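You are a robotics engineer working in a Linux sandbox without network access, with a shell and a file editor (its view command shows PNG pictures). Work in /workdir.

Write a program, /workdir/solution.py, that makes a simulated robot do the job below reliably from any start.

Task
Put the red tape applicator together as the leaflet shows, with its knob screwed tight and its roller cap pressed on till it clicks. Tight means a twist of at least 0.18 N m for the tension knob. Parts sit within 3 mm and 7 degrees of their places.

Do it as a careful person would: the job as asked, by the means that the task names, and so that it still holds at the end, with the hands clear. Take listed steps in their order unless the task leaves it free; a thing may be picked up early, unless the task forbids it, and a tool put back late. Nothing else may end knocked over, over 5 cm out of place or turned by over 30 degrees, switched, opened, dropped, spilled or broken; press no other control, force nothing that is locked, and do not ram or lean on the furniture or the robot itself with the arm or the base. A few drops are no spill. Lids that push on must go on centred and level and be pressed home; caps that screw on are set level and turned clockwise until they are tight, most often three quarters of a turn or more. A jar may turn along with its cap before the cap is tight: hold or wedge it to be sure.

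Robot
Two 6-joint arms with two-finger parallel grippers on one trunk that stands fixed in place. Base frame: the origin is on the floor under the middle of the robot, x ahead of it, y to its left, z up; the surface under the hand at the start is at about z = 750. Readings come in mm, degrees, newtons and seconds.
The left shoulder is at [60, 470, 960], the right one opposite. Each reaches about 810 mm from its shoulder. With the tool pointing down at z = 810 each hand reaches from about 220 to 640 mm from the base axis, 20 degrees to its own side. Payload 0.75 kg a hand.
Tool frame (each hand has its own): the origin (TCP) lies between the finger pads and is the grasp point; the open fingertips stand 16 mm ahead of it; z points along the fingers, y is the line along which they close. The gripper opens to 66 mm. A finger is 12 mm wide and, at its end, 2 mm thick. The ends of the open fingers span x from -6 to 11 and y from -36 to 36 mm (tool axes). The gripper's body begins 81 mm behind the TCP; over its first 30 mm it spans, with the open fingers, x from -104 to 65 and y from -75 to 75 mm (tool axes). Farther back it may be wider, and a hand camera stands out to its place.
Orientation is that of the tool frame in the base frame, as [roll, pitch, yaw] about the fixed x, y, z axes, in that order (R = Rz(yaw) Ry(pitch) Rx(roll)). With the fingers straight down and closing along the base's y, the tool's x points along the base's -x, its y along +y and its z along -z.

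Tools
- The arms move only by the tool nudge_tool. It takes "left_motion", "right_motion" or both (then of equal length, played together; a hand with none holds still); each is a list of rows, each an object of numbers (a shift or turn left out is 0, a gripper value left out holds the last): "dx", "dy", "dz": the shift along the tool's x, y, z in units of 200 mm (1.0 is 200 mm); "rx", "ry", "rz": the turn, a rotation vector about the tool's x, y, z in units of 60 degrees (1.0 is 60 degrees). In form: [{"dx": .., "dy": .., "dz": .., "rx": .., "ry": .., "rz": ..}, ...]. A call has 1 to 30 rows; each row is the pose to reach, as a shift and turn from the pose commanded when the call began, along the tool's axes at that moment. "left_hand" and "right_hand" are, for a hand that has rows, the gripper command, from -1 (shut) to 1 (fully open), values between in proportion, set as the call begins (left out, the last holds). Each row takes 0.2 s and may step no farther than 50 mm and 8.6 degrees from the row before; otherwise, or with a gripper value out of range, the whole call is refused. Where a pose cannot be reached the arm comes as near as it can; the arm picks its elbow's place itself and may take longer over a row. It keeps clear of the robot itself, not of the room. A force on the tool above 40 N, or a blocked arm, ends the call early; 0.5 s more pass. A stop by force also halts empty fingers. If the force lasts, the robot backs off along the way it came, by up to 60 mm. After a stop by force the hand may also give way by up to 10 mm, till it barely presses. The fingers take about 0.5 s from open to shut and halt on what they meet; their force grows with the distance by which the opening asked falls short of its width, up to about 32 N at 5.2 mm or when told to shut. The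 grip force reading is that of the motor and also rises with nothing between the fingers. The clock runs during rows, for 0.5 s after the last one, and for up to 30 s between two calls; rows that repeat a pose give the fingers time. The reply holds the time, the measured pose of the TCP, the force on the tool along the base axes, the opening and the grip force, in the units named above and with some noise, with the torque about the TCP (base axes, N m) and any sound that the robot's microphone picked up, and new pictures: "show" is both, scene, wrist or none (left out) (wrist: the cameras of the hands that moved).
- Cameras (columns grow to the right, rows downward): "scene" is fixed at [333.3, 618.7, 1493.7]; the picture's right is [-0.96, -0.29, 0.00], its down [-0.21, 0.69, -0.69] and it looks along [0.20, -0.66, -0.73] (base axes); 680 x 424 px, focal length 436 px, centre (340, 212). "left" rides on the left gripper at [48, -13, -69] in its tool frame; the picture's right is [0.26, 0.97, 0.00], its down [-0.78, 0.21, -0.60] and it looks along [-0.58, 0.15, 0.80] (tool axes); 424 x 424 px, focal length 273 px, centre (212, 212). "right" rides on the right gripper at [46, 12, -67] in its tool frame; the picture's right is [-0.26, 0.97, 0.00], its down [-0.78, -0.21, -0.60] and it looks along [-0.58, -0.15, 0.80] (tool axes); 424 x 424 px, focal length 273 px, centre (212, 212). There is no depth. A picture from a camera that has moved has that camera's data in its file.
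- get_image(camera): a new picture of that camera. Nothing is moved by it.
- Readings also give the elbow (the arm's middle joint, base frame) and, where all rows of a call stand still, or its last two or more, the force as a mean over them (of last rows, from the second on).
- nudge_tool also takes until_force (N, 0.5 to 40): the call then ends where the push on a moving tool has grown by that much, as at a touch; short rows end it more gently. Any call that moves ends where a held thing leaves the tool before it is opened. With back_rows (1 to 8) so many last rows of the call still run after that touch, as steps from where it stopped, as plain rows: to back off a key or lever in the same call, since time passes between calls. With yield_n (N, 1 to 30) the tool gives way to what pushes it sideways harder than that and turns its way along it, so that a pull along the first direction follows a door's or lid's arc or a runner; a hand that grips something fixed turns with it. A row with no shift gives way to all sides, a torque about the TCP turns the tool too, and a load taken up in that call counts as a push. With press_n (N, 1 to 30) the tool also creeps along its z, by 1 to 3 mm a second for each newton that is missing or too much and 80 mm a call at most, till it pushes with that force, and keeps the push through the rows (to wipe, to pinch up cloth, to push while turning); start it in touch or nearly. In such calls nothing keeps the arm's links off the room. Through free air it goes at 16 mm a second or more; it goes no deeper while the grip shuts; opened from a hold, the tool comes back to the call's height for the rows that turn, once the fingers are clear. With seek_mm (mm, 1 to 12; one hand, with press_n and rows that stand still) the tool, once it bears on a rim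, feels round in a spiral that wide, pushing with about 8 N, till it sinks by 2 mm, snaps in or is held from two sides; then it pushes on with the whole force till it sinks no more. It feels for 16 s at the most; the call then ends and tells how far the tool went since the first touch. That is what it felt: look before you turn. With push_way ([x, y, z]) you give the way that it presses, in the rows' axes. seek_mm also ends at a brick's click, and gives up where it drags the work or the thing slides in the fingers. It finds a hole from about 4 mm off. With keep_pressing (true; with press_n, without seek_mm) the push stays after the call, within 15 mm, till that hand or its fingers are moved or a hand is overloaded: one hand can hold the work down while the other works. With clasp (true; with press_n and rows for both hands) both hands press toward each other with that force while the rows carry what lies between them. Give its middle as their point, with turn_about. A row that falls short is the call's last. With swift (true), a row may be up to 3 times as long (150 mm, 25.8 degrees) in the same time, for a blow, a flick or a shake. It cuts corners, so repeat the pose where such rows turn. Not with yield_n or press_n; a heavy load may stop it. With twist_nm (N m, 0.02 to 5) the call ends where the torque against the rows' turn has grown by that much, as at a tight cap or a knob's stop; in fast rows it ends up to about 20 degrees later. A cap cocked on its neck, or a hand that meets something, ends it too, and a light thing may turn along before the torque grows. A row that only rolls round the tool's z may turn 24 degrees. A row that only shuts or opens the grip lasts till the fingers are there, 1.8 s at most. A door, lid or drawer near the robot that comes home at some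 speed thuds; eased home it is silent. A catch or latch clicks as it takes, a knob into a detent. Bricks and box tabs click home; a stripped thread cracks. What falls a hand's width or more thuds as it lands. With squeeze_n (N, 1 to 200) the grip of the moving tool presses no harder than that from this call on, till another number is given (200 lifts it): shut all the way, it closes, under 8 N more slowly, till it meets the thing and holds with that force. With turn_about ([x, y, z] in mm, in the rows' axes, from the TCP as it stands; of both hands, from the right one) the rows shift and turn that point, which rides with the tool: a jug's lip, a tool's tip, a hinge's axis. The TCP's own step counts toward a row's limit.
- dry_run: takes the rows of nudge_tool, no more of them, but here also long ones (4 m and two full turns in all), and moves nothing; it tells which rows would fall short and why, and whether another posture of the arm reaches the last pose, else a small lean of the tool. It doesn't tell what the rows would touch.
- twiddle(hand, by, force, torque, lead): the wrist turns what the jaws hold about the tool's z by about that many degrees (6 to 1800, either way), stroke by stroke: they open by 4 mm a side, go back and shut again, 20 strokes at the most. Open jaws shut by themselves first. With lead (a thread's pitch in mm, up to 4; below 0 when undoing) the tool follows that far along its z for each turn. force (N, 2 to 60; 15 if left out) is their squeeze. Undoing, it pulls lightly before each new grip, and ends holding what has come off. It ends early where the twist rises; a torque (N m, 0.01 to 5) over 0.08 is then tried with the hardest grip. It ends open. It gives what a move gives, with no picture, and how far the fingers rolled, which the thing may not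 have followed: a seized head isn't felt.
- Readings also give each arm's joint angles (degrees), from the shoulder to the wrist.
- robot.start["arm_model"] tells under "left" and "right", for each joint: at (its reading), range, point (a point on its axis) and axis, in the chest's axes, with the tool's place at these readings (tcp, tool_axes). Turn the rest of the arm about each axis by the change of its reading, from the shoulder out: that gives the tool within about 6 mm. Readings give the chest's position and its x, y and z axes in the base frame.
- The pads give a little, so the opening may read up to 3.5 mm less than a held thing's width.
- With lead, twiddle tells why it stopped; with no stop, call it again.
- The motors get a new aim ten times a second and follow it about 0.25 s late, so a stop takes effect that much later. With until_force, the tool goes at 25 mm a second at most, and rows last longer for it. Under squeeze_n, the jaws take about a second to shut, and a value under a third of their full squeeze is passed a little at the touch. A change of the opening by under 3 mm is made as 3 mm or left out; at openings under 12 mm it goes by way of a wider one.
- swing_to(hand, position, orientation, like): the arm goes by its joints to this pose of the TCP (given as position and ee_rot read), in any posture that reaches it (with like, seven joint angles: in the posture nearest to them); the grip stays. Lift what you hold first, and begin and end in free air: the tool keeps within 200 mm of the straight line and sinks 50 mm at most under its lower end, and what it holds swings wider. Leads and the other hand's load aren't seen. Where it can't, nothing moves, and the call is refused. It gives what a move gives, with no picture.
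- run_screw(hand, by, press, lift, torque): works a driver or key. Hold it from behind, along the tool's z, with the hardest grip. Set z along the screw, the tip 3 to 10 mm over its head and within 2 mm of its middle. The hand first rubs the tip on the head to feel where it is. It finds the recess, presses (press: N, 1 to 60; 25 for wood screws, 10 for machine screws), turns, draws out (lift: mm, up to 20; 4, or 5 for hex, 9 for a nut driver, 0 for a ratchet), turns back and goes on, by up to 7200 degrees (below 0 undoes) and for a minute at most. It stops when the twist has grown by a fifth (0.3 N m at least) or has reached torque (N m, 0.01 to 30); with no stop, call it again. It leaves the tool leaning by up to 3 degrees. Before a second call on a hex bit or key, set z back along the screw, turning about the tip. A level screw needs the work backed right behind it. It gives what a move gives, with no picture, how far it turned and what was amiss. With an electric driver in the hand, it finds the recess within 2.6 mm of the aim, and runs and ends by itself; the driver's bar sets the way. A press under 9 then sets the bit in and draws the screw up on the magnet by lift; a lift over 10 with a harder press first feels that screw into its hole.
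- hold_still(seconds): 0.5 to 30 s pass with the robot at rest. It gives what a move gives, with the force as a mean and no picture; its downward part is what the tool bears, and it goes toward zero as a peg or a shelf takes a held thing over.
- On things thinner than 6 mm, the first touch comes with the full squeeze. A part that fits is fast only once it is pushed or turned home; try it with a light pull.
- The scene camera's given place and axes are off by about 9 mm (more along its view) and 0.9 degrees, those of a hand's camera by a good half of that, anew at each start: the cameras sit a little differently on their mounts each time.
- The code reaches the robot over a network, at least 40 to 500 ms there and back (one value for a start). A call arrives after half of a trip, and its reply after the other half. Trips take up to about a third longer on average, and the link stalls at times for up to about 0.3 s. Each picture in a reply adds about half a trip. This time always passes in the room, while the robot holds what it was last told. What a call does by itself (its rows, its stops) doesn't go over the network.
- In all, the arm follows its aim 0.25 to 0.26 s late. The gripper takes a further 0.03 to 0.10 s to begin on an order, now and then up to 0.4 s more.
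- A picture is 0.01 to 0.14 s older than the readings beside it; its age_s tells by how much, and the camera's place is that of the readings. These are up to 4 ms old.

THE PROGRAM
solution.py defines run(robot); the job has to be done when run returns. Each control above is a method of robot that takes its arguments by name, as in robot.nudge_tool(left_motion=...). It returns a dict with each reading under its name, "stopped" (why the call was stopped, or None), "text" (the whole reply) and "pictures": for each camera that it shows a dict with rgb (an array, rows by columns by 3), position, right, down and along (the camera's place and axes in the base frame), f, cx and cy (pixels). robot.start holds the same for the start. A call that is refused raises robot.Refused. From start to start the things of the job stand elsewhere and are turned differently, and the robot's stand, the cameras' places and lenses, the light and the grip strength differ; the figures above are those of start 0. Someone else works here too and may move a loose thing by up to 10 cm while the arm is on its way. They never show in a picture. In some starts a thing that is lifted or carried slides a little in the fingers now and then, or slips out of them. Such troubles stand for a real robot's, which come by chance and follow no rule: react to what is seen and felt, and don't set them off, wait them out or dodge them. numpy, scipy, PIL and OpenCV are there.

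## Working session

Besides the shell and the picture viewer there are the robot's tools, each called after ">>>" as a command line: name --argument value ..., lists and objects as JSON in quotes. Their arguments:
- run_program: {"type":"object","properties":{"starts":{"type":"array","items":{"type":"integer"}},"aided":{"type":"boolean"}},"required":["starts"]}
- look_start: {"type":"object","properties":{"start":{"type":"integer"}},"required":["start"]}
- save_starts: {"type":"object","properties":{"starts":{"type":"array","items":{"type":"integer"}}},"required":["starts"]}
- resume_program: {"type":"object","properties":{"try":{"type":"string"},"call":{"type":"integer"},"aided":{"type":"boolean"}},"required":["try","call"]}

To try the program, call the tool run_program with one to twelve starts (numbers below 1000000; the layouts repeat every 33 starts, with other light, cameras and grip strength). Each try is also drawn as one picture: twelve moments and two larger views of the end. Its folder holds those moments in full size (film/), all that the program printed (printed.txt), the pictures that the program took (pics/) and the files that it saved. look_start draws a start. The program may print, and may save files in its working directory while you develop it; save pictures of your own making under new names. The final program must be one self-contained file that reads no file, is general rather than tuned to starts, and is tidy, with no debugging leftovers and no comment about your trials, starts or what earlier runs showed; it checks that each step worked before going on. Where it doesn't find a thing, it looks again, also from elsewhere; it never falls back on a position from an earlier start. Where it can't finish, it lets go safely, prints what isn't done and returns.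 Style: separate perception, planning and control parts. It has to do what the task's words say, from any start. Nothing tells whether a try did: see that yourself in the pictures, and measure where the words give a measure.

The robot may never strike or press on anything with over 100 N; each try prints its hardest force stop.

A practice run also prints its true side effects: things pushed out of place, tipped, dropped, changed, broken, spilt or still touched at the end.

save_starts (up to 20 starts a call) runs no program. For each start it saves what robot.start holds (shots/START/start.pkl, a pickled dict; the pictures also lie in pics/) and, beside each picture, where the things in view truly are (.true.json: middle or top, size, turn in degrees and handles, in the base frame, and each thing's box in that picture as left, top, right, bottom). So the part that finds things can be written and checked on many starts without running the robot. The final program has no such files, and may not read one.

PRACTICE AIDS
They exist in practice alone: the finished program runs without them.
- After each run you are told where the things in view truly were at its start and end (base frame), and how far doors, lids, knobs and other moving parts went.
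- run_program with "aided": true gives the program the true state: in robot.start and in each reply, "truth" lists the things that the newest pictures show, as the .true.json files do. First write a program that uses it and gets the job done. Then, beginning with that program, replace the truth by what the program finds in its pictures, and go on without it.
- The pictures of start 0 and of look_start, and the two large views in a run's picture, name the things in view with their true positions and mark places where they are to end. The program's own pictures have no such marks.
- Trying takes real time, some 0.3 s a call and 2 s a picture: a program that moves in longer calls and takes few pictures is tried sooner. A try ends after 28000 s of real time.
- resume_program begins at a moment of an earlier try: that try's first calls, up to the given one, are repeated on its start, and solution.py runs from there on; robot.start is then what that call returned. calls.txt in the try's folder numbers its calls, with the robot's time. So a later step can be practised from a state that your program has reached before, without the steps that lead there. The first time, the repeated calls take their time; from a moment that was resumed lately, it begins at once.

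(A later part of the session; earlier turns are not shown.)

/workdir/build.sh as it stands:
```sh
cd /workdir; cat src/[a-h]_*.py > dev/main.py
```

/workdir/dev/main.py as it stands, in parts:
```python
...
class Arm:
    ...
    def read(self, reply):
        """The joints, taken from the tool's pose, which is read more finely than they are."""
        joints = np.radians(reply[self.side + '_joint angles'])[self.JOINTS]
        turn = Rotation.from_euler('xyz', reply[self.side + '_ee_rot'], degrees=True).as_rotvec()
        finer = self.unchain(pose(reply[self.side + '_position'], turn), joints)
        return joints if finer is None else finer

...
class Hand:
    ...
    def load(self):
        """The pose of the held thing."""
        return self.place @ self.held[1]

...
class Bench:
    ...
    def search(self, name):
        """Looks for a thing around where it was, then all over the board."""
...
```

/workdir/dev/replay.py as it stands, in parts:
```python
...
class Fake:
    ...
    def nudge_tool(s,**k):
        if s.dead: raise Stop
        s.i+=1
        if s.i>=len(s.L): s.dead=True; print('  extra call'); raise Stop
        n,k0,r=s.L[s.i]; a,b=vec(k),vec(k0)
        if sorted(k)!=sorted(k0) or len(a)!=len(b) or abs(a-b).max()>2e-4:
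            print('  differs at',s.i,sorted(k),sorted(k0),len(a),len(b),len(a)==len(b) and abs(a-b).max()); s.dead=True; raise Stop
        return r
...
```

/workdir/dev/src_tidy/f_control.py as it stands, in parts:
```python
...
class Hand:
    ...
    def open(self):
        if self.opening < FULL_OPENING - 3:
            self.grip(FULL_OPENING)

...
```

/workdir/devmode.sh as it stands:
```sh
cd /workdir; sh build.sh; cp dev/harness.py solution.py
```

View /workdir/runs/058_start118/film.png

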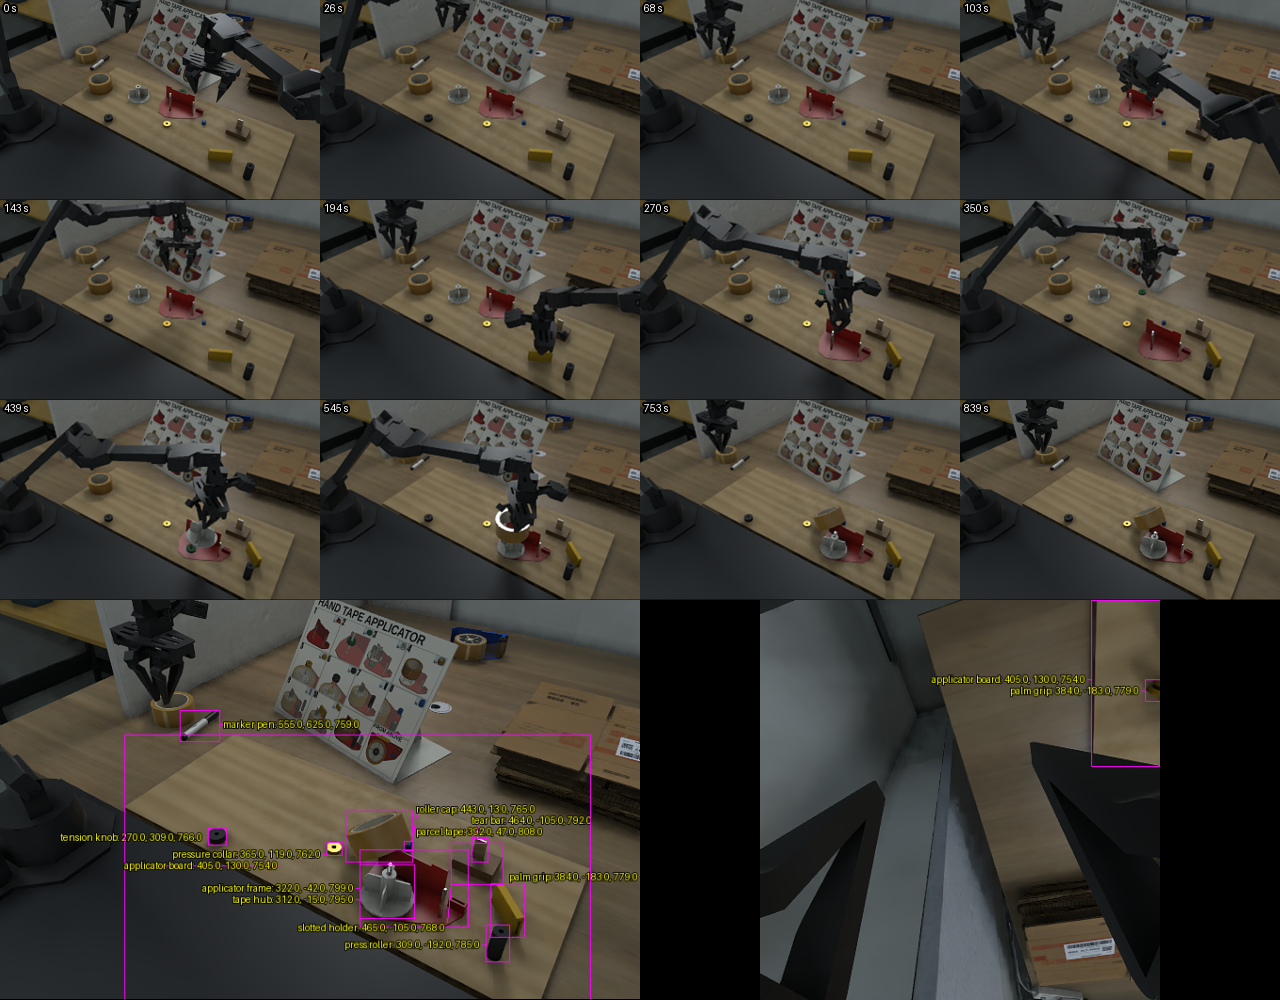

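```bash
cd /workdir && ls runs/058_start118 && ls runs/058_start118/pics | wc -l && ls runs/058_start118/pics | tail -70 | grep png | tr '\n' ' '; sed -n 170,200p runs/058_start118/calls.txt | cut -c1-200; cat dev/replay.py | head -60
```

```text
calls.txt
film
film.png
pics
printed.txt
solution.py
162
188_left.png 191_left.png 197_left.png 201_left.png 208_left.png 217_left.png 219_left.png 225_left.png 229_left.png 232_left.png 238_left.png 243_left.png 250_left.png 254_left.png 260_left.png 267_left.png 271_left.png 274_left.png 281_left.png 285_left.png 290_left.png 298_left.png 302_left.png 308_left.png 317_left.png 319_left.png 323_right.png 326_left.png 329_right.png 333_left.png 335_left.png 338_right.png 340_right.png 343_left.png 345_left.png 170 486.1 s nudge_tool
171 487.2 s nudge_tool
172 488.8 s nudge_tool
173 490.6 s nudge_tool
174 493.9 s nudge_tool
175 495.6 s nudge_tool
176 498.0 s nudge_tool
177 499.7 s nudge_tool
178 502.0 s nudge_tool
179 503.2 s nudge_tool
180 510.7 s nudge_tool
181 511.8 s nudge_tool
182 513.8 s nudge_tool
183 515.3 s nudge_tool
184 516.9 s nudge_tool
185 519.8 s nudge_tool
186 520.9 s nudge_tool
187 523.5 s nudge_tool
188 525.3 s nudge_tool
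189 527.4 s nudge_tool
190 528.5 s nudge_tool
191 536.5 s nudge_tool
192 538.3 s nudge_tool
193 539.5 s nudge_tool
194 541.8 s nudge_tool
195 544.6 s nudge_tool
196 546.4 s nudge_tool
197 548.2 s nudge_tool
198 549.3 s nudge_tool
199 553.3 s nudge_tool
200 556.1 s nudge_tool
"""replays recorded runs against the stripped program; reports the first command that differs"""
import sys,pickle,numpy as np,types,time
src=''.join(l for l in open('/workdir/dev/main.py') if not l.rstrip().endswith('#D'))
M=types.ModuleType('sol'); sys.modules['sol']=M; exec(compile(src,'sol','exec'),M.__dict__)
class Stop(BaseException): pass
def vec(k): return np.array([v for key in sorted(k) for v in ([x for row in k[key] for x in row.values()] if 'motion' in key else [k[key]] if key!='show' else [9])],float)
class Fake:
    Refused=RuntimeError
    def __init__(s,L): s.L=L; s.i=0; s.start=L[0][2]; s.dead=False
    def nudge_tool(s,**k):
        if s.dead: raise Stop
        s.i+=1
        if s.i>=len(s.L): s.dead=True; print('  extra call'); raise Stop
        n,k0,r=s.L[s.i]; a,b=vec(k),vec(k0)
        if sorted(k)!=sorted(k0) or len(a)!=len(b) or abs(a-b).max()>2e-4:
            print('  differs at',s.i,sorted(k),sorted(k0),len(a),len(b),len(a)==len(b) and abs(a-b).max()); s.dead=True; raise Stop
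        return r
for run in sys.argv[1:]:
    L=pickle.load(open(f'/workdir/runs/{run}/log.pkl','rb')); F=Fake(L); t=time.time()
    try: M.run(F)
    except Stop: pass
    print(run,F.i,'of',len(L)-1,'%.0f s'%(time.time()-t),flush=True)
```

```bash
cd /workdir && cp solution.py dev/final_058.py && sh devmode.sh && python3 - <<'E'
import cv2,numpy as np
fs=[188,191,197,201,208,217,219,225,229,232,238,243]
ims=[cv2.imread(f'runs/058_start118/pics/{f}_left.png') for f in fs]
for im,f in zip(ims,fs): cv2.putText(im,str(f),(5,20),0,0.7,(0,255,255),2)
cv2.imwrite('v/a.jpg',cv2.resize(np.vstack([np.hstack(ims[i:i+4]) for i in (0,4,8)]),None,fx=.8,fy=.8))
E
```

```text
(no output)
```

View /workdir/v/a.jpg

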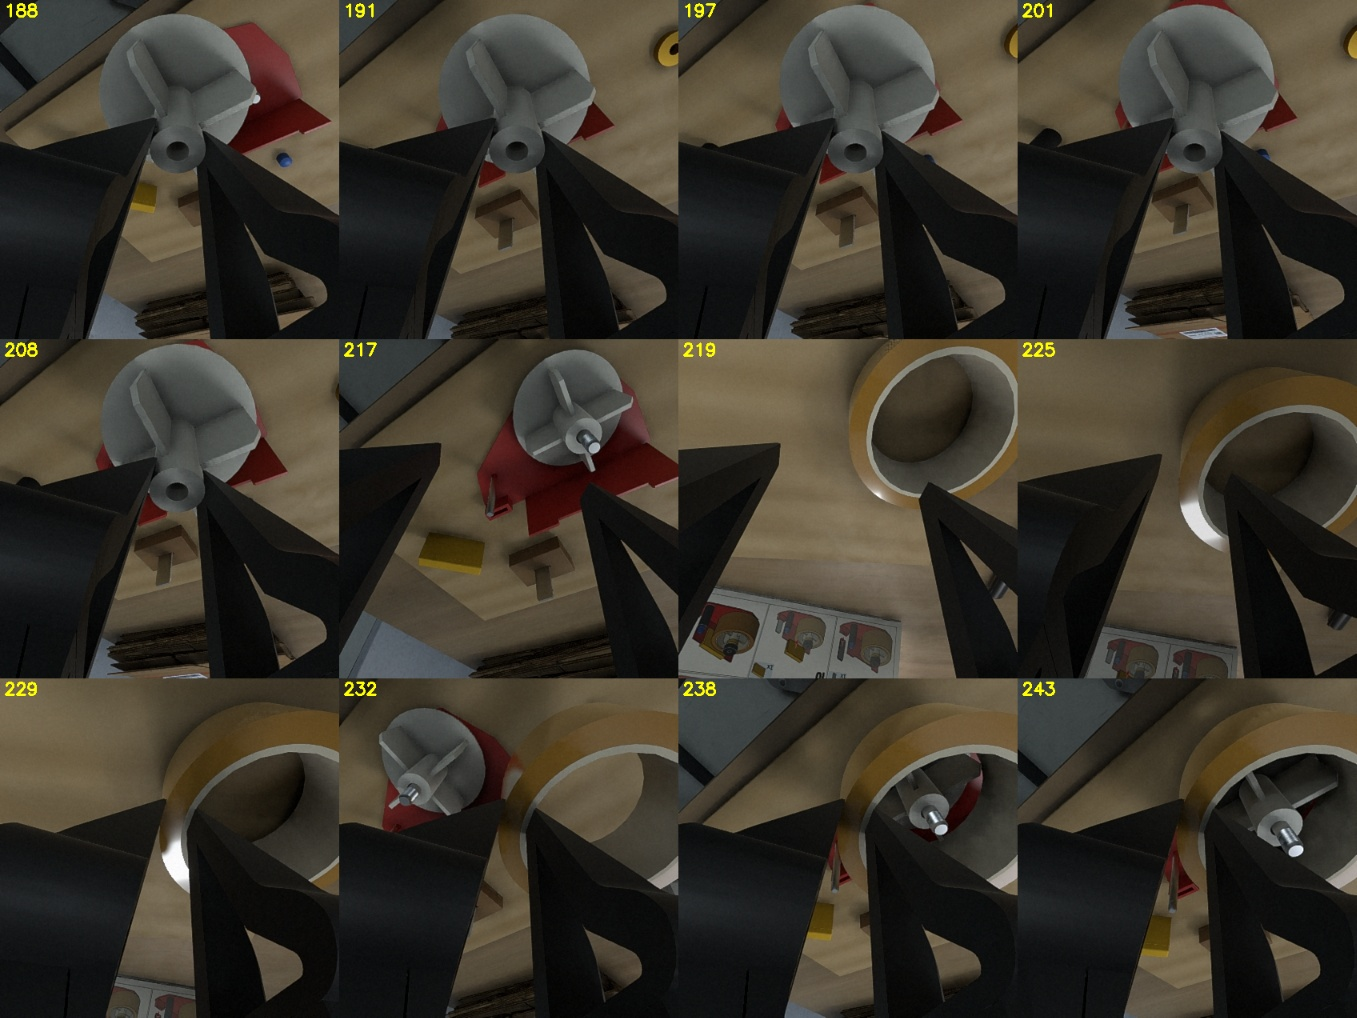

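>>> run_program --starts '[118]' --aided true

```text
start 118: the program ran to its end; ended at 1333 s after 517 calls; force stops 0; side effects: none; picture: runs/059_start118/film.png
truly, at the start (base frame, mm): applicator frame middle [446.0, 124.0, 799.0], turned -90.0 degrees; brake ring middle [561.0, 170.0, 762.0], turned -154.0 degrees; tape hub middle [439.0, 301.0, 784.0], turned 44.0 degrees; parcel tape middle [401.0, 472.0, 782.0], turned 39.0 degrees; pressure collar middle [365.0, 119.0, 762.0], turned -55.0 degrees; press roller middle [309.0, -192.0, 785.0], turned -168.0 degrees; tear bar middle [463.0, -105.0, 792.0], turned -90.0 degrees; palm grip middle [325.0, -99.0, 779.0], turned -63.0 degrees; tension knob middle [270.0, 309.0, 766.0], turned 142.0 degrees; roller cap middle [443.0, 13.0, 765.0], turned 18.0 degrees; slotted holder middle [465.0, -105.0, 768.0], turned -90.0 degrees; applicator board middle [405.0, 130.0, 754.0], turned -90.0 degrees; applicator leaflet middle [753.0, 300.0, 883.0], turned -106.0 degrees; marker pen middle [555.0, 625.0, 759.0], turned 7.0 degrees
truly, at the end (base frame, mm): applicator frame middle [328.0, -32.0, 799.0], turned -92.0 degrees; tape hub middle [317.0, -5.0, 795.0], turned -3.0 degrees; parcel tape middle [318.0, -5.0, 796.0], turned -4.0 degrees; pressure collar middle [317.0, -6.0, 826.0], turned -66.0 degrees; press roller middle [336.0, -90.0, 788.0], turned -158.0 degrees; tear bar middle [367.0, -104.0, 791.0], turned -92.0 degrees; palm grip middle [378.0, -12.0, 801.0], turned -92.0 degrees; tension knob middle [317.0, -6.0, 838.0], turned 68.0 degrees; roller cap middle [337.0, -89.0, 822.0], turned -4.0 degrees; applicator board middle [405.0, 130.0, 754.0],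 turned -90.0 degrees; marker pen middle [555.0, 625.0, 759.0], turned 7.0 degrees; slotted holder middle [466.0, -105.0, 768.0], turned -90.0 degrees
truly, parts that move: used tissue carton first short base flap turns from 90 (shut) to 0 (open) degrees: -8.8 at the start, -8.8 to -8.8 on the way, -8.8 at the end; flat cup carton first short base flap turns from 90 (shut) to 0 (open) degrees: 0.1 at the start, 0.1 to 0.1 on the way, 0.1 at the end; flat biscuit carton first short base flap turns from 90 (shut) to 0 (open) degrees: 0.1 at the start, 0.1 to 0.1 on the way, 0.1 at the end; flat cup carton second long base flap turns from 90 (shut) to 0 (open) degrees: 0 at the start, 0 to 0 on the way, 0 at the end; used tissue carton first long base flap turns from 90 (shut) to 0 (open) degrees: -9.8 at the start, -9.8 to -9.8 on the way, -9.8 at the end; flat sock carton first long base flap turns from 90 (shut) to 0 (open) degrees: 0 at the start, 0 to 0 on the way, 0 at the end; flat biscuit carton first long base flap turns from 90 (shut) to 0 (open) degrees: 0 at the start, 0 to 0 on the way, 0 at the end; flat thread carton first long base flap turns from 90 (shut) to 0 (open) degrees: 0 at the start, 0 to 0 on the way, 0 at the end
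All parts are mounted.
```

```bash
cd /workdir && python3 - <<'E'
import cv2,numpy as np,json
fs=[243,250,254,260,267,271,274,281,285,290,298,302]
ims=[cv2.imread(f'runs/058_start118/pics/{f}_left.png') for f in fs]
for im,f in zip(ims,fs): cv2.putText(im,str(f),(5,20),0,0.7,(0,255,255),2)
cv2.imwrite('v/a.jpg',cv2.resize(np.vstack([np.hstack(ims[i:i+4]) for i in (0,4,8)]),None,fx=.85,fy=.85))
print(open('runs/058_start118/pics/243_left.json').read()[:600])
E
awk '/MOUNT tape/,/MOUNT collar/' runs/059_start118/out.txt | cut -c1-170; cat src/f_control.py
```

```text
{"position": [229.9, -13.9, 914.0], "right": [0.5761, 0.8165, -0.0374], "down": [0.6473, -0.4277, 0.6309], "along": [0.4992, -0.3877, -0.775], "f": 273.2, "cx": 212.0, "cy": 212.0, "age_s": 0.118}
165 MOUNT tape
165  take tape left tilt 0.00 price 0.05 [392.3 476.1 758.0]
167   seen tape ([391.8 476.9 758.6] 1.23 444 1.00 0.99) T[401 472 758 y39 t0]
170    settle [-1.2 -0.5 1.6]
171    settle [0.4 -0.1 -0.4]
172   glance tape [-0.2 -0.0 0.4] 495 0.97 0.97
173    settle [-0.1 0.7 -0.4]
174   gripped [-0.2 -0.8 -0.1] 12.00
176   in hand [-0.0 -0.5 -0.2] [-0.0 -0.1 0.0] 350 0.80 0.90 12.00
176 ck put_on
179   in hand [0.2 0.1 0.2] [-0.1 -0.3 0.3] 347 0.68 0.85 12.00
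179   seen frame ([315.9 -28.1 757.8] -89.35 84 0.98 0.94) T[318 -33 758 y-90 t0]
184   in hand [-0.1 0.1 -0.1] [0.1 0.1 0.0] 348 0.81 0.89 12.00
184   glance frame [-0.4 -0.1 0.1] 24 0.92 0.92
184    guide None
185    settle [0.3 1.5 -1.5]
186    settle [1.5 -2.1 1.7]
187    settle [-0.6 1.8 -1.0]
188    settle [-1.6 -0.3 0.4]
189    settle [2.0 1.3 -1.0]
192   in hand [0.1 0.0 0.0] [-0.0 -0.1 0.1] 349 0.93 0.91 12.00
192    feel 0 (0.59 0.66 -8.87) (0.60 -1.00 1.80)
194   lower 16.65 [0.8 0.1 15.7] (1.60 -3.10 2.30)
195   lower -2 [0.7 0.3 0.3] (0.50 -1.80 4.30)
200   seen frame ([315.8 -28.1 757.4] -89.77 343 0.97 0.93) T[318 -33 758 y-91 t0]
200   after [0.4 1.6 -0.2 0.3 -0.1 -0.6] 477 1.00 1.00 T[309 -6 772 y-3 t0] T[318 -33 758 y-91 t0]
200 ck run
200 MOUNT collar


# ---------------------------------------------------------------- control

# The arc on which a hand lands: each row's share of the swerve, and its height.
LANDING = ((0.3, 3), (0.8, 7), (1, 10), (0.7, 9), (0.35, 7), (0.1, 4.5), (0, 2), (0, 0.6), (0, 0), (0, 0))


def eased(rows):
    return np.sin(np.linspace(0, np.pi / 2, rows + 1)[1:]) ** 2


class Hand:
    """Moves one hand to true poses, leading each soft joint by its sag and its friction.

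    joints, place: where the hand is; target: the joints last wanted; aim: the joints last commanded;
    way: how each joint last moved, from -1 to 1; held: the name of what it holds and that thing's pose in the tool.
    """

    def __init__(self, robot, side):
        self.robot, self.side, self.arm = robot, side, Arm(robot.start, side)
        self.way, self.held, self.pinch, self.hold, self.sounds = np.zeros(6), None, None, None, []
        self.note(robot.start)
        self.picture = Picture(self.arm, robot.start)
        self.target, self.aim = self.joints, self.joints + self.lead(self.joints, self.way)

    @property
    def place(self):
        return self.arm.place(self.joints)

    def load(self):
        """The pose of the held thing."""
        return self.place @ self.held[1]

    def note(self, reply):
        self.reply, self.joints, self.opening = reply, self.arm.read(reply), reply[self.side + '_gripper_width']
        self.torque = reply[self.side + '_torque'][2]
        if reply.get('heard'):
            log('   heard', reply['heard'])  #D
            self.sounds.append(str(reply['heard']))

    def holds(self):
        """Whether the fingers still stand as wide as what they took."""
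        return self.held is not None and -4.5 < self.opening - self.pinch.width < 2.5 and self.opening > 0.6

    def heard(self, word):
        return any(word in sound for sound in self.sounds)

    def check_grip(self):
        if self.held and not self.holds():
            raise Trouble(f'the {self.held[0]} is not between the fingers')

    def lead(self, joints, way):
        """By how much the command has to be ahead of joints that move this way."""
        load = np.clip(np.sin(joints[1]), -0.3, 0.8)
        sag = np.array([0, -0.72 - 0.9 * load, -0.52, 0, 0, 0])
        return (sag + way * np.array([0.24, 0.48 + 0.45 * load, 0.38, 0.15, 0.08, 0.18])) * DEG

    def send(self, aims, **options):
        """Commands these joints, one row each, and checks that a held thing is still there afterwards."""
        back = inv(self.arm.chain(self.aim)[0])
        rows = [untwist(back @ self.arm.chain(aim)[0]) / spread(200, 60) for aim in aims]
        motion = [dict(zip(('dx', 'dy', 'dz', 'rx', 'ry', 'rz'), map(float, row))) for row in rows]
        self.note(self.robot.nudge_tool(**{self.side + '_motion': motion}, **options))
        self.aim = aims[-1]
        if self.reply['stopped']:
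            log('   stopped:', self.reply['stopped'])  #D
            self.way = np.zeros(6)
            self.target, self.aim = self.joints, self.joints + self.lead(self.joints, self.way)
        self.check_grip()

    def follow(self, path, **options):
        """Runs along a path of joints; tells whether it got to the end."""
        offset, aims = self.aim - self.target - self.lead(self.target, self.way), []
        for joints in path:
            self.way, self.target = np.clip(self.way + (joints - self.target) / (0.06 * DEG), -1, 1), joints
            aims.append(joints + self.lead(joints, self.way) + offset)
        for first in range(0, len(aims), 30):
            self.send(aims[first:first + 30], **options)
            if self.reply['stopped']:
                return False
        return True

    def reach(self, goal, near=None):
        joints = self.arm.solve(goal, near, spare=1)
        if joints is None:
            raise Trouble('a pose is out of reach')
        return joints

    def swing(self, goal, speed=30):
        """Goes by the joints to a pose, through free air."""
        end, start = self.reach(goal), self.joints
        places = [self.arm.place(start + (end - start) * share) for share in np.linspace(0, 1, 9)]
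        steps = np.array([untwist(inv(a) @ b) for a, b in zip(places, places[1:])])
        rows = int(8 * 1.57 * max(norm(steps[:, :3]).max() / speed, norm(steps[:, 3:]).max() / (7 * DEG))) + 2
        self.target = self.aim - self.lead(start, self.way)
        if not self.follow([start + (end - start) * share for share in eased(rows)] + [end]):
            raise Trouble('the arm was stopped on its way')
        self.aim = np.clip(self.aim, *(self.joints + self.lead(self.joints, way) for way in (-1.5, 1.5)))
        self.target = self.joints

    def slide(self, goal, speed=12, **options):
        """Goes straight to a pose; tells whether it got to the end."""
        start, path = self.arm.place(self.target), [self.target]
        step = untwist(inv(start) @ goal)
        for share in eased(int(1.57 * max(norm(step[:3]) / speed, norm(step[3:]) / (4 * DEG))) + 1):
            path.append(self.reach(between(start, goal, share), path[-1]))
        return self.follow(path[1:] + path[-1:], **options)

    def shift(self, step):
        self.slide(pose(step) @ self.arm.place(self.target), 4)

    def strain(self):
        """How far the hand is from where it is sent, which tells how hard it presses."""
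        return self.place[:3, 3] - self.arm.place(self.target)[:3, 3]

    def approach(self, goal, swerve=0):
        """Comes down on a pose close by in an arc, as joints that stick land truly only at the end of a longer move."""
        path, side = [self.target], azimuth(self.arm, goal[:3, 3]) + np.pi / 2
        for share, height in LANDING:
            offset = (swerve * share * np.cos(side), swerve * share * np.sin(side), height)
            path.append(self.reach(pose(offset) @ goal, path[-1]))
        self.follow(path[1:])

    def settle(self, goal, point, tolerance, tries=5, swerve=0):
        """In free air, corrects until this point of the tool is where the goal has it."""
        for attempt in range(tries):
            miss = apply(goal, point) - apply(self.place, point)
            log('   settle', miss)  #D
            if max(norm(miss[:2]), -miss[2]) > (7.5 if attempt else 15):
                raise Trouble('something holds the hand up')
            if norm(miss[:2]) < tolerance * (1 + attempt / 6) and abs(miss[2]) < 1.2 + tolerance:
                break
            self.approach(pose(0.75 * miss) @ self.arm.place(self.target), swerve)
        joints = self.arm.solve(goal, self.joints, spare=1)
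        self.target = self.joints if joints is None else joints

    def roll(self, angle):
        """Turns the last joint alone, counter-clockwise from above."""
        shares = np.linspace(0, 1, int(abs(angle) / (20 * DEG)) + 2)[1:]
        self.follow([self.target + np.r_[np.zeros(5), angle * share] for share in shares])

    def turn(self, angle, lead=0, **options):
        """Turns the held thing clockwise about its upright, sinking by the lead a turn; tells if it got there."""
        start, path = self.arm.place(self.target), [self.target]
        centre = apply(start, self.held[1][:3, 3])
        for turned in np.linspace(0, angle, int(angle / (8.01 * DEG)) + 2)[1:]:
            goal = pose(centre - (0, 0, lead * turned / (2 * np.pi)), (0, 0, -turned)) @ pose(-centre) @ start
            path.append(self.reach(goal, path[-1]))
        return self.follow(path[1:], **options)

    def travel(self, goal, relief):
        """Goes up, across and down to a pose, clear of all things."""
        first, last = route(self.arm, relief, self.joints, goal, hand_points(self.opening, self.held))
        if norm(first[:3, 3] - self.place[:3, 3]) > 1:
            self.slide(first, 20)
        self.swing(last, 22 if self.held else 35)
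        if norm(last[:3, 3] - goal[:3, 3]) > 1:
            self.slide(goal, 20)

    def fingers(self, opening):
        return {self.side + '_hand': float(np.clip(2 * opening / FULL_OPENING - 1, -1, 1))}

    def grip(self, opening):
        self.send([self.aim] * 3, **self.fingers(opening))

    def open(self):
        if self.opening < FULL_OPENING - 3:
            self.grip(FULL_OPENING)

    def look(self):
        self.send([self.aim], show='wrist')
        self.picture = Picture(self.arm, self.reply, self.held)
        return self.picture
```

View /workdir/v/a.jpg

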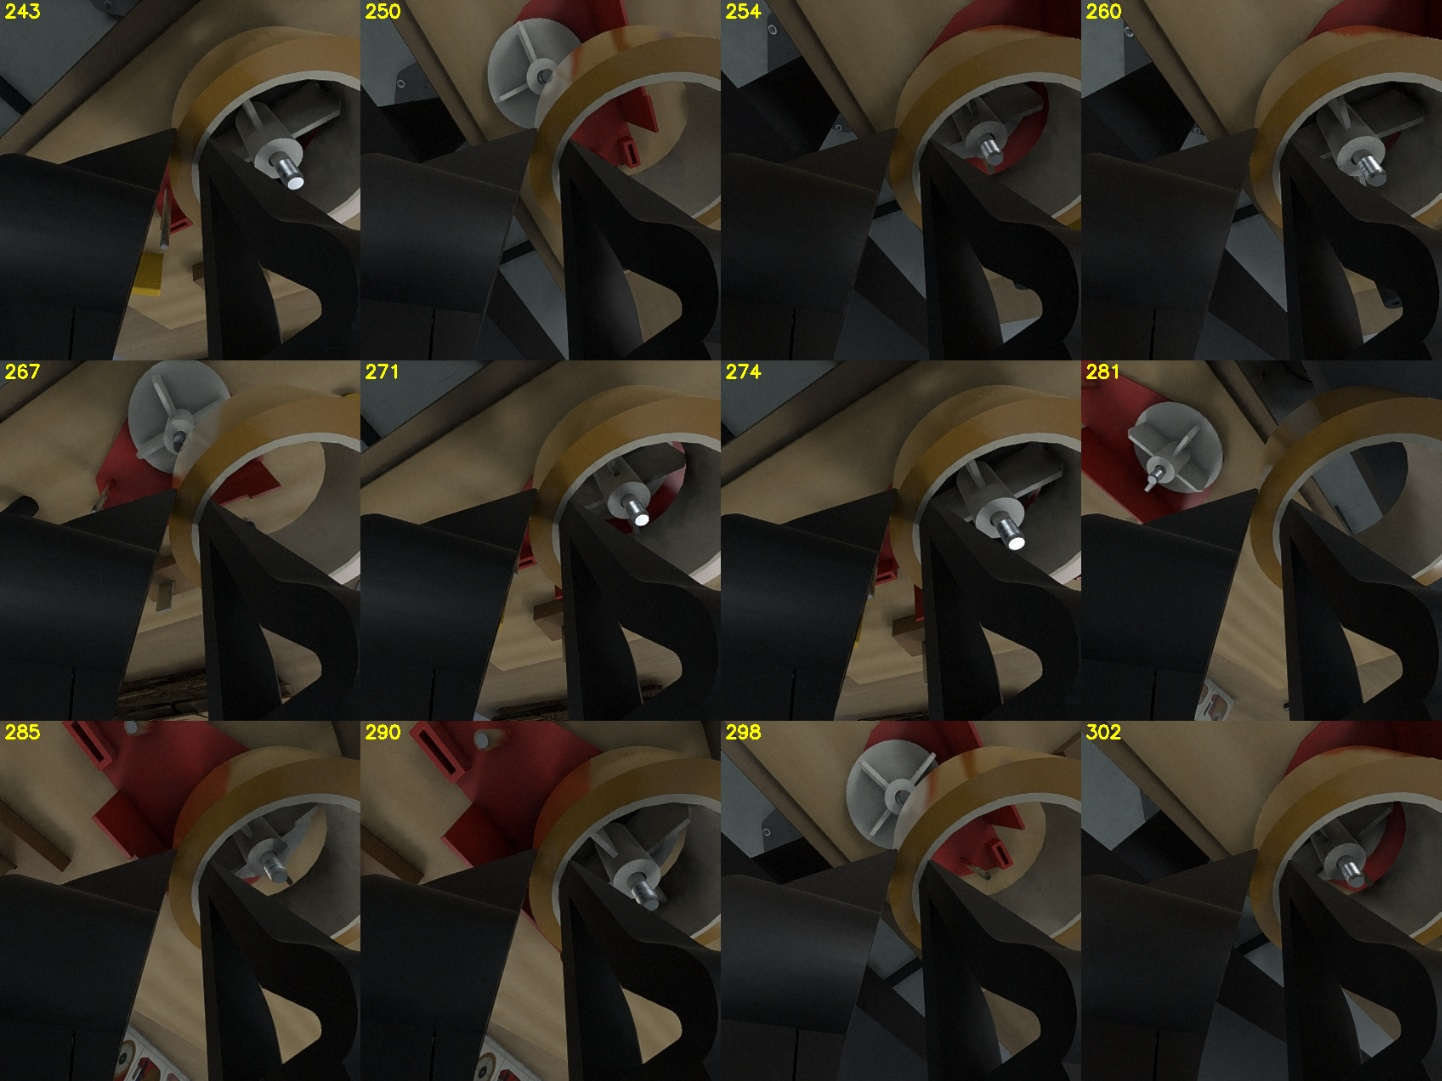

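```bash
cd /workdir && ls runs/059_start118/pics | grep png | sed -n 55,64p | tr '\n' ' '; echo; python3 - <<'E'
import pickle
L=pickle.load(open('runs/059_start118/log.pkl','rb'))
print([i for i,(n,k,r) in enumerate(L) if k and 'show' in k][52:63])
E
ls runs/058_start118/pics | grep png | sed -n 55,64p | tr '\n' ' '; sed -n 186,206p runs/058_start118/calls.txt | awk '{printf "%s:%s ",$1,$2}'; echo; grep -n "tape" src/e_planning.py src/d_perception.py; sed -n '/^def seats/,/^def /p' src/e_planning.py; sed -n '/^Pinch\|^class Pinch/,/^def /p' src/e_planning.py | head -70
```

```text
222_left.png 230_left.png 239_left.png 242_left.png 249_left.png 253_left.png 256_left.png 259_left.png 262_left.png 270_left.png 
[192, 200, 203, 209, 213, 216, 219, 222, 229, 231, 233]
229_left.png 232_left.png 238_left.png 243_left.png 250_left.png 254_left.png 260_left.png 267_left.png 271_left.png 274_left.png 186:520.9 187:523.5 188:525.3 189:527.4 190:528.5 191:536.5 192:538.3 193:539.5 194:541.8 195:544.6 196:546.4 197:548.2 198:549.3 199:553.3 200:556.1 201:559.1 202:561.6 203:562.7 204:564.8 205:566.5 206:568.4 
src/e_planning.py:162:    'tape': [Pinch(48, 22, 12.7, (0, y)) for y in (-44.2, 44.2)],
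src/e_planning.py:174:        ('tape on its side', (0, 44.2, 38), 12.7),
src/d_perception.py:153:    if name == 'tape':
src/d_perception.py:312:def tape_offset(picture, spot, rise=0):
src/d_perception.py:313:    """How far the mounted tape's top is seen from where it belongs, round a spindle at this spot."""
src/d_perception.py:314:    tape = flat(*spot, 0, BOARD_Z + SEATS['tape'][1])
src/d_perception.py:315:    fits = [best_fit(picture, Scene(), 'tape', up(z) @ tape, belief((5, 5, 1.5 + z / 2), 0.5 + z / 4))
src/d_perception.py:317:    return apply(max(fits, key=Fit.quality).place, (0, 0, 48)) - apply(tape, (0, 0, 48))
src/d_perception.py:321:    """The fit of the knob on the spindle, or None; it stands out poorly, so the tape round it is found first."""
src/d_perception.py:324:        near = pose((*shift, 0) + tape_offset(picture, guess[:2, 3] + shift)) @ guess
def seats(scene, name, base='frame'):
    """The poses in which a part may be let go on the frame, or the bar in the holder."""
    if base == 'holder':
        return alike(base, up(SLOT[1]) @ scene.loose[base])
    spot, z, _ = SEATS[name]
    seat = scene.loose['frame'] @ flat(*spot, 0, z + (GRIP_DROP if name == 'grip' else 0))
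    return alike(name, seat)


def nearest_seat(scene, name, place):
class Pinch:
    """A way to hold a thing: at this spot of its top, this deep, across this width, maybe by a part on it."""

    def __init__(self, top, depth, width, spot=(0, 0), heading=0, by=None, price=0, tilts=UPRIGHT_TILTS):
        self.top, self.depth, self.width, self.spot, self.heading = top, depth, width, spot, heading * DEG
        self.by, self.price, self.tilts = by, price, tilts
        self.pad = np.array([TIP[0] - 0.04 * depth, 0, TIP[2] - depth / 2])

    def hold(self, tilt):
        """The tool's pose in the thing's axes."""
        corner = max((x - self.pad[0]) * np.sin(tilt) for x in (-0.9, 8.9))
        z = self.top - self.depth + self.depth / 2 * np.cos(tilt) + corner
        return pointing((*self.spot, z), self.heading, tilt) @ pose(-self.pad)


def raising_pinches(name, point, width):
```

```bash
cd /workdir && awk 'NR>160 && NR<260{printf "%s:%.1f ",$1,$2-p} {p=$2}' runs/058_start118/calls.txt; echo; echo; awk 'NR>163 && NR<202{printf "%s:%.1f ",$1,$2-p} {p=$2}' runs/059_start118/calls.txt; echo; python3 - <<'E'
import pickle
L=pickle.load(open('runs/059_start118/log.pkl','rb'))
print([i for i,(n,k,r) in enumerate(L) if k and 'show' in k and 160<i<205])
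E
sed -n '/^def hand_points/,/^def route/p' src/e_planning.py; sed -n '/^def easiest/,/^def /p' src/e_planning.py
```

```text
161:1.1 162:2.7 163:1.7 164:1.1 165:3.2 166:2.9 167:2.9 168:2.9 169:2.9 170:2.5 171:1.1 172:1.6 173:1.8 174:3.3 175:1.7 176:2.4 177:1.7 178:2.3 179:1.2 180:7.5 181:1.1 182:2.0 183:1.5 184:1.6 185:2.9 186:1.1 187:2.6 188:1.8 189:2.1 190:1.1 191:8.0 192:1.8 193:1.2 194:2.3 195:2.8 196:1.8 197:1.8 198:1.1 199:4.0 200:2.8 201:3.0 202:2.5 203:1.1 204:2.1 205:1.7 206:1.9 207:4.7 208:5.3 209:1.1 210:3.5 211:1.7 212:1.7 213:1.1 214:4.0 215:2.9 216:2.9 217:2.9 218:2.5 219:1.0 220:2.3 221:1.6 222:2.2 223:4.6 224:5.7 225:1.1 226:3.2 227:1.5 228:1.6 229:1.1 230:4.0 231:2.5 232:1.1 233:2.2 234:1.7 235:1.9 236:4.6 237:5.1 238:1.0 239:4.7 240:1.2 241:1.8 242:1.1 243:3.9 244:2.8 245:3.0 246:2.6 247:1.0 248:2.1 249:1.5 250:2.2 251:4.7 252:7.1 253:3.5 254:1.1 255:3.4 256:1.5 257:1.7 258:1.1 259:3.9 

164:2.2 165:1.2 166:7.4 167:1.1 168:2.0 169:1.6 170:1.5 171:2.9 172:1.1 173:2.6 174:1.7 175:2.1 176:1.0 177:7.4 178:1.8 179:1.2 180:2.1 181:2.9 182:1.7 183:1.7 184:1.1 185:3.2 186:2.9 187:3.0 188:2.9 189:2.9 190:3.0 191:2.4 192:1.1 193:1.6 194:1.6 195:2.0 196:1.7 197:2.4 198:1.8 199:2.1 200:1.1 201:3.5 
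[165, 167, 172, 176, 179, 184, 192, 200, 203]
def easiest(arm, relief, places, hold, opening, prices=0):
    """The lowest price of working with this hold on a thing at one of these poses, and that pose."""
    prices = prices + effort(arm, relief, places @ hold, opening)
    for index in np.argsort(prices)[:4]:
        if np.isfinite(prices[index]) and arm.solve(places[index] @ hold) is not None:
            return prices[index], places[index]
    return np.inf, None


Move = namedtuple('Move', 'price arm name pinch hold opening start goal')


def plan_move(scene, arms, name, goals, prices=0, steepest=90):
```

```bash
cd /workdir && cat > solution.py <<'E'
import json, numpy as np, cv2
def run(robot):
    s=robot.start
    print({k:s[k] for k in s if k.startswith('left') and 'joint' not in k})
    r=robot.nudge_tool(left_motion=[{}],show='both')
    for t in r['truth'] if isinstance(r['truth'],list) else []:
        if any(w in t['name'] for w in ('tape','frame','ring')): print(json.dumps(t)[:420])
    if not isinstance(r['truth'],list): print(str(r['truth'])[:2500])
E
```

```text
(no output)
```

>>> resume_program --try "058_start118" --call 206 --aided true

```text
start 118: the program ran to its end; ended at 570 s after 1 calls; force stops 0; side effects: hd roll is still touched; picture: runs/060_start118/film.png
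truly, at the start (base frame, mm): applicator frame middle [446.0, 124.0, 799.0], turned -90.0 degrees; brake ring middle [561.0, 170.0, 762.0], turned -154.0 degrees; tape hub middle [439.0, 301.0, 784.0], turned 44.0 degrees; parcel tape middle [401.0, 472.0, 782.0], turned 39.0 degrees; pressure collar middle [365.0, 119.0, 762.0], turned -55.0 degrees; press roller middle [309.0, -192.0, 785.0], turned -168.0 degrees; tear bar middle [463.0, -105.0, 792.0], turned -90.0 degrees; palm grip middle [325.0, -99.0, 779.0], turned -63.0 degrees; tension knob middle [270.0, 309.0, 766.0], turned 142.0 degrees; roller cap middle [443.0, 13.0, 765.0], turned 18.0 degrees; slotted holder middle [465.0, -105.0, 768.0], turned -90.0 degrees; applicator board middle [405.0, 130.0, 754.0], turned -90.0 degrees; applicator leaflet middle [753.0, 300.0, 883.0], turned -106.0 degrees; marker pen middle [555.0, 625.0, 759.0], turned 7.0 degrees
truly, at the end (base frame, mm): applicator frame middle [321.0, -35.0, 800.0], turned -92.0 degrees; tape hub middle [311.0, -9.0, 796.0], turned 0.0 degrees; parcel tape middle [310.0, -10.0, 796.0], turned 0.0 degrees; pressure collar middle [365.0, 119.0, 762.0], turned -55.0 degrees; press roller middle [309.0, -192.0, 785.0], turned -168.0 degrees; tear bar middle [464.0, -105.0, 792.0], turned -90.0 degrees; palm grip middle [384.0, -183.0, 779.0], turned -136.0 degrees; tension knob middle [270.0, 309.0, 766.0], turned 142.0 degrees; slotted holder middle [465.0, -105.0, 768.0], turned -90.0 degrees; applicator board middle [405.0, 130.0, 754.0], turned -90.0 degrees
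truly, parts that move: used tissue carton first short base flap turns from 90 (shut) to 0 (open) degrees: -8.8 at the start, -8.8 to -8.8 on the way, -8.8 at the end; flat cup carton first short base flap turns from 90 (shut) to 0 (open) degrees: 0.1 at the start, 0.1 to 0.1 on the way, 0.1 at the end; flat biscuit carton first short base flap turns from 90 (shut) to 0 (open) degrees: 0.1 at the start, 0.1 to 0.1 on the way, 0.1 at the end; flat cup carton second long base flap turns from 90 (shut) to 0 (open) degrees: 0 at the start, 0 to 0 on the way, 0 at the end; used tissue carton first long base flap turns from 90 (shut) to 0 (open) degrees: -9.8 at the start, -9.8 to -9.8 on the way, -9.8 at the end; flat sock carton first long base flap turns from 90 (shut) to 0 (open) degrees: 0 at the start, 0 to 0 on the way, 0 at the end; flat biscuit carton first long base flap turns from 90 (shut) to 0 (open) degrees: 0 at the start, 0 to 0 on the way, 0 at the end; flat thread carton first long base flap turns from 90 (shut) to 0 (open) degrees: 0 at the start, 0 to 0 on the way, 0 at the end
{'left_position': [271.6, -50.7, 831.8], 'left_ee_rot': [-178.0, 4.5, 130.4], 'left_wrist_force': [1.4, -4.3, 18.0], 'left_torque': [0.64, 0.2, 0.22], 'left_gripper_width': 12.0, 'left_grasp_force': 30.2, 'left_elbow': [158.0, 230.2, 1121.9]}
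{"name": "applicator frame", "centre": [321.0, -35.0, 800.0], "size": [170.0, 102.0, 83.0], "yaw": -92.0, "tilt": 0, "foot_top_z": [758.0, 841.0]}
{"name": "tape hub", "centre": [311.0, -9.0, 796.0], "size": [86.0, 82.0, 53.0], "yaw": 0.0, "tilt": 2, "foot_top_z": [767.0, 824.0]}
{"name": "parcel tape", "centre": [310.0, -10.0, 796.0], "size": [101.0, 101.0, 48.0], "yaw": 0.0, "tilt": 2, "foot_top_z": [770.0, 823.0]}
```

```bash
cd /workdir && python3 - <<'E'
import pickle,re,glob,collections,numpy as np
L=pickle.load(open('runs/059_start118/log.pkl','rb'))
r=L[195][2]; print(r['left_position'],r['left_ee_rot'],r['left_wrist_force'])
D=collections.defaultdict(list)
for f in sorted(glob.glob('runs/0[45]*/out.txt')):
    if f<'runs/044': continue
    name=None; seen=None; gl=0
    for l in open(f):
        w=l.split()
        if 'MOUNT' in l: name=w[2]
        m=re.search(r'seen frame \(\[\S+ \S+ (\S+)\]',l)
        if m: seen=float(m.group(1))-758
        m=re.search(r'lower -2 \[(\S+) (\S+) (\S+)\] \((\S+) (\S+) (\S+)\)',l)
        if m: D[name].append((float(m.group(3)),float(m.group(6)),seen,f[5:-8]))
for n,v in D.items():
    a=np.array([x[:3] for x in v],float); print(n,len(v),'z',np.percentile(a[:,0],[0,10,50,90,100]).round(1),'F',np.percentile(a[:,1],[0,50,90,100]).round(1),'seen',np.percentile(a[:,2],[0,10,50,90,100]).round(1))
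    print('    ',sorted(v,reverse=True)[:4])
E
sed -n '/^def fit_held/,/^def /p;/^def best_fit/,/^def /p;/^def locate/,/^def /p;/^def fit_seated/,/^def /p' src/d_perception.py
```

```text
[270.1, -45.8, 815.5] [-178.6, 3.0, 131.2] [0.5, -1.8, 4.3]
grip 46 z [-4.4 -3.  -1.4 -0.2  2.5] F [1.  3.4 4.3 5.2] seen [-0.9 -0.6 -0.1  0.3  1.1]
     [(2.5, 4.8, 0.20000000000004547, '046_start72'), (0.8, 2.4, 0.10000000000002274, '046_start73'), (0.6, 3.2, 0.20000000000004547, '057_start109'), (0.2, 3.7, -0.6000000000000227, '057_start100')]
ring 46 z [-0.2  0.1  0.4  0.6  1.3] F [3.4 5.8 7.6 8.7] seen [-0.7 -0.3  0.   0.5  0.8]
     [(1.3, 7.0, 0.0, '046_start76'), (0.8, 4.8, 0.2999999999999545, '050_start93'), (0.7, 4.4, 0.10000000000002274, '049_start78'), (0.6, 8.7, 0.7999999999999545, '046_start77')]
hub 47 z [-0.3  0.   0.5  1.9  5.1] F [2.5 5.9 8.  9.9] seen [-4.4 -3.   0.   0.6  1.7]
     [(5.1, 9.6, -4.399999999999977, '057_start99'), (2.4, 6.6, -2.1000000000000227, '057_start101'), (2.1, 8.8, -2.8999999999999773, '050_start92'), (2.1, 6.1, -3.5, '050_start93')]
tape 46 z [-0.9 -0.4  0.   1.5  4. ] F [2.5 4.4 5.9 7.5] seen [-0.6 -0.2  0.   0.3  0.6]
     [(4.0, 7.5, -0.2999999999999545, '057_start110'), (2.9, 5.3, 0.39999999999997726, '049_start82'), (1.8, 4.5, -0.20000000000004547, '049_start89'), (1.7, 5.0, 0.2999999999999545, '050_start92')]
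collar 46 z [-0.7 -0.5 -0.2  0.1  0.4] F [3.5 5.8 7.6 9.3] seen [-0.6 -0.2  0.   0.5  0.7]
     [(0.4, 3.5, -0.20000000000004547, '057_start102'), (0.2, 6.0, -0.39999999999997726, '050_start96'), (0.2, 4.9, -0.20000000000004547, '046_start68'), (0.1, 9.3, 0.10000000000002274, '049_start78')]
roller 46 z [-0.6 -0.3  0.3  0.8  1.5] F [ 3.   6.3  8.4 11.3] seen [-0.9 -0.6  0.   0.3  0.9]
     [(1.5, 11.3, -0.2999999999999545, '057_start104'), (1.2, 8.7, 0.0, '057_start101'), (1.2, 3.0, -0.7999999999999545, '050_start95'), (0.9, 8.1, 0.39999999999997726, '049_start83')]
bar 52 z [-1.8 -1.1 -0.   2.3  5.1] F [ 2.5  5.9  8.2 10.5] seen [nan nan nan nan nan]
     [(5.1, 9.5, -0.39999999999997726, '046_start66'), (4.1, 10.5, 0.10000000000002274, '046_start66'), (3.2, 6.8, -0.20000000000004547, '054_start90'), (2.6, 10.3, -0.20000000000004547, '046_start72')]
None 1 z [-0.3 -0.3 -0.3 -0.3 -0.3] F [5.8 5.8 5.8 5.8] seen [nan nan nan nan nan]
     [(-0.3, 5.8, None, '054_start90')]
def best_fit(picture, scene, name, guess, prior):
    """The better of the fits from this guess with and without a search by colour."""
    fits = [Fit(picture, scene, name, guess, prior)]
    if not fits[0].holds(0, 0.85):
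        fits += [Fit(picture, scene, name, guess, prior, coarse, False) for coarse in ((), (5, 4, 3))]
    return max(fits, key=Fit.quality)


def fit_seated(picture, scene, name, seat):
def fit_seated(picture, scene, name, seat):
    """The fit of a part in its seat, where the bar leans to either side and the knob may be turned."""
    turns = [(0, 0, 0)] + {'bar': [(4, 0, 0), (-4, 0, 0)], 'knob': [(0, 0, 10), (0, 0, -10)]}.get(name, [])
    return max((best_fit(picture, scene, name, seat @ pose(turn=np.radians(turn)), belief((2, 2, 1.5), (3, 3, 8)))
                for turn in turns), key=Fit.quality)


def shows_bar(picture, scene, holder):
def fit_held(picture, pad, known):
    """The fit of the held thing; it has slid between the pads, or the heavy frame has swung, only if that is clear."""
    name, held = picture.held
    axes, firm, big = inv(held) @ pose(pad), 0.3 if name == 'bar' else 1, name == 'frame'
    loose = belief((1.5, 0.3 * firm, 1.5), (1.5, 3, 6) if big else (0.7 * firm, 2, firm), axes)

    def fit(slide, swing):
        guess = picture.tool() @ pose(pad + (0, 0, slide), (0, swing * DEG, 0)) @ pose(-pad) @ held
        return Fit(picture, Scene(), name, guess, loose, (16, 12, 10, 8, 6, 4, 3) if big else (5, 4, 3), big)

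    def pixels(found):
        return picture.project(apply(inv(found.camera) @ found.place, found.shape.corners))

    if known:
        best = Fit(picture, Scene(), name, picture.tool() @ held, belief(0.15, (0.4, 0.2, 0.4), axes), (), False)
    else:
        best = best_fit(picture, Scene(), name, picture.tool() @ held, loose)
    searches = [(1.55, 0, product((0, 4, 8, -4), (0, 7, -7)))]
    if big:
        searches.append((1, 1.3, product((0, 7, -7), range(-90, 91, 9))))
    for good, least, options in searches:
        if best.quality() < good:
            other = max((fit(*option) for option in options), key=lambda found: found.quality() * (found.count > 20))
            gain, apart = other.quality() - best.quality(), norm(pixels(other) - pixels(best)).max()
            clear = (gain > (0.35 if known else 0.1) and apart > 3) or (gain > 0.5 and other.quality() > 1.75)
            if clear and other.quality() > least:
                best = other
    return best


def tape_offset(picture, spot, rise=0):
def locate(picture, scene, name, spot, rough=False):
    """The best fit of a thing that stands near this spot, or None; rough is for an arm not yet calibrated."""
    shape, fits, guesses = SHAPES[name], [], turned(name, spot, 20)
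    prior = belief(25, 7) if rough else belief((6, 6, 1.5), (0.4, 0.4, 8))
    coarse = (24, 18, 14, 12, 10, 8, 6, 5, 4, 3)[0 if rough else 3 if name == 'frame' else 7:]
    tries, apart = (9, 5 * DEG) if name == 'hub' else (4, min(25 * DEG, shape.period / 4))
    for leeway in (100, 40) if name == 'frame' else [max(0.7 * shape.radius, 8)]:
        guesses = [place for _, place in matches(picture, scene, name, guesses, leeway)[:8]]
    guesses = turned(name, guesses[0][:2, 3], 10) if guesses else []
    for score, place in matches(picture, scene, name, guesses, max(0.3 * shape.radius, 5)):
        fresh = all(abs(wrap(yaw_of(place) - yaw_of(fit.guess), shape.period)) > apart for fit in fits)
        settled = name not in FALLEN and any(fit.agreement >= 0.9 for fit in fits)
        if score > 0.25 and fresh and len(fits) < tries and not settled:
            fits.append(Fit(picture, scene, name, place, prior, coarse))
            fits[-1].merit = score + fits[-1].support + 2 * fits[-1].agreement
    fits = [fit for fit in fits if (fit.holds(100, 0.68) if name == 'frame' else fit.count > 14 and fit.support > 0.55)]
    return max(fits, key=evidence if name in FALLEN else lambda fit: fit.merit, default=None)


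def find_frame(picture, scene, guess=None):
```

```bash
cd /workdir && cat > solution.py <<'E'
import json, numpy as np, cv2
def show(s):
    print(s['t'],[s['left_'+k] for k in ('position','ee_rot','wrist_force','torque','gripper_width')],s.get('stopped'))
    for t in s.get('truth') or []:
        if any(w in t['name'] for w in ('tape','frame','ring')): print('   ',t['name'],t['centre'],t['yaw'],t['tilt'],t['foot_top_z'])
def run(robot):
    show(robot.start); print(robot.start['text'][:300])
    show(robot.nudge_tool(left_motion=[{}],show='both'))
    show(robot.nudge_tool(left_motion=[{}]*4))
E
ls runs/060_start118/pics | tail -5
```

```text
248_left.json
248_left.png
248_scene.json
248_scene.png
```

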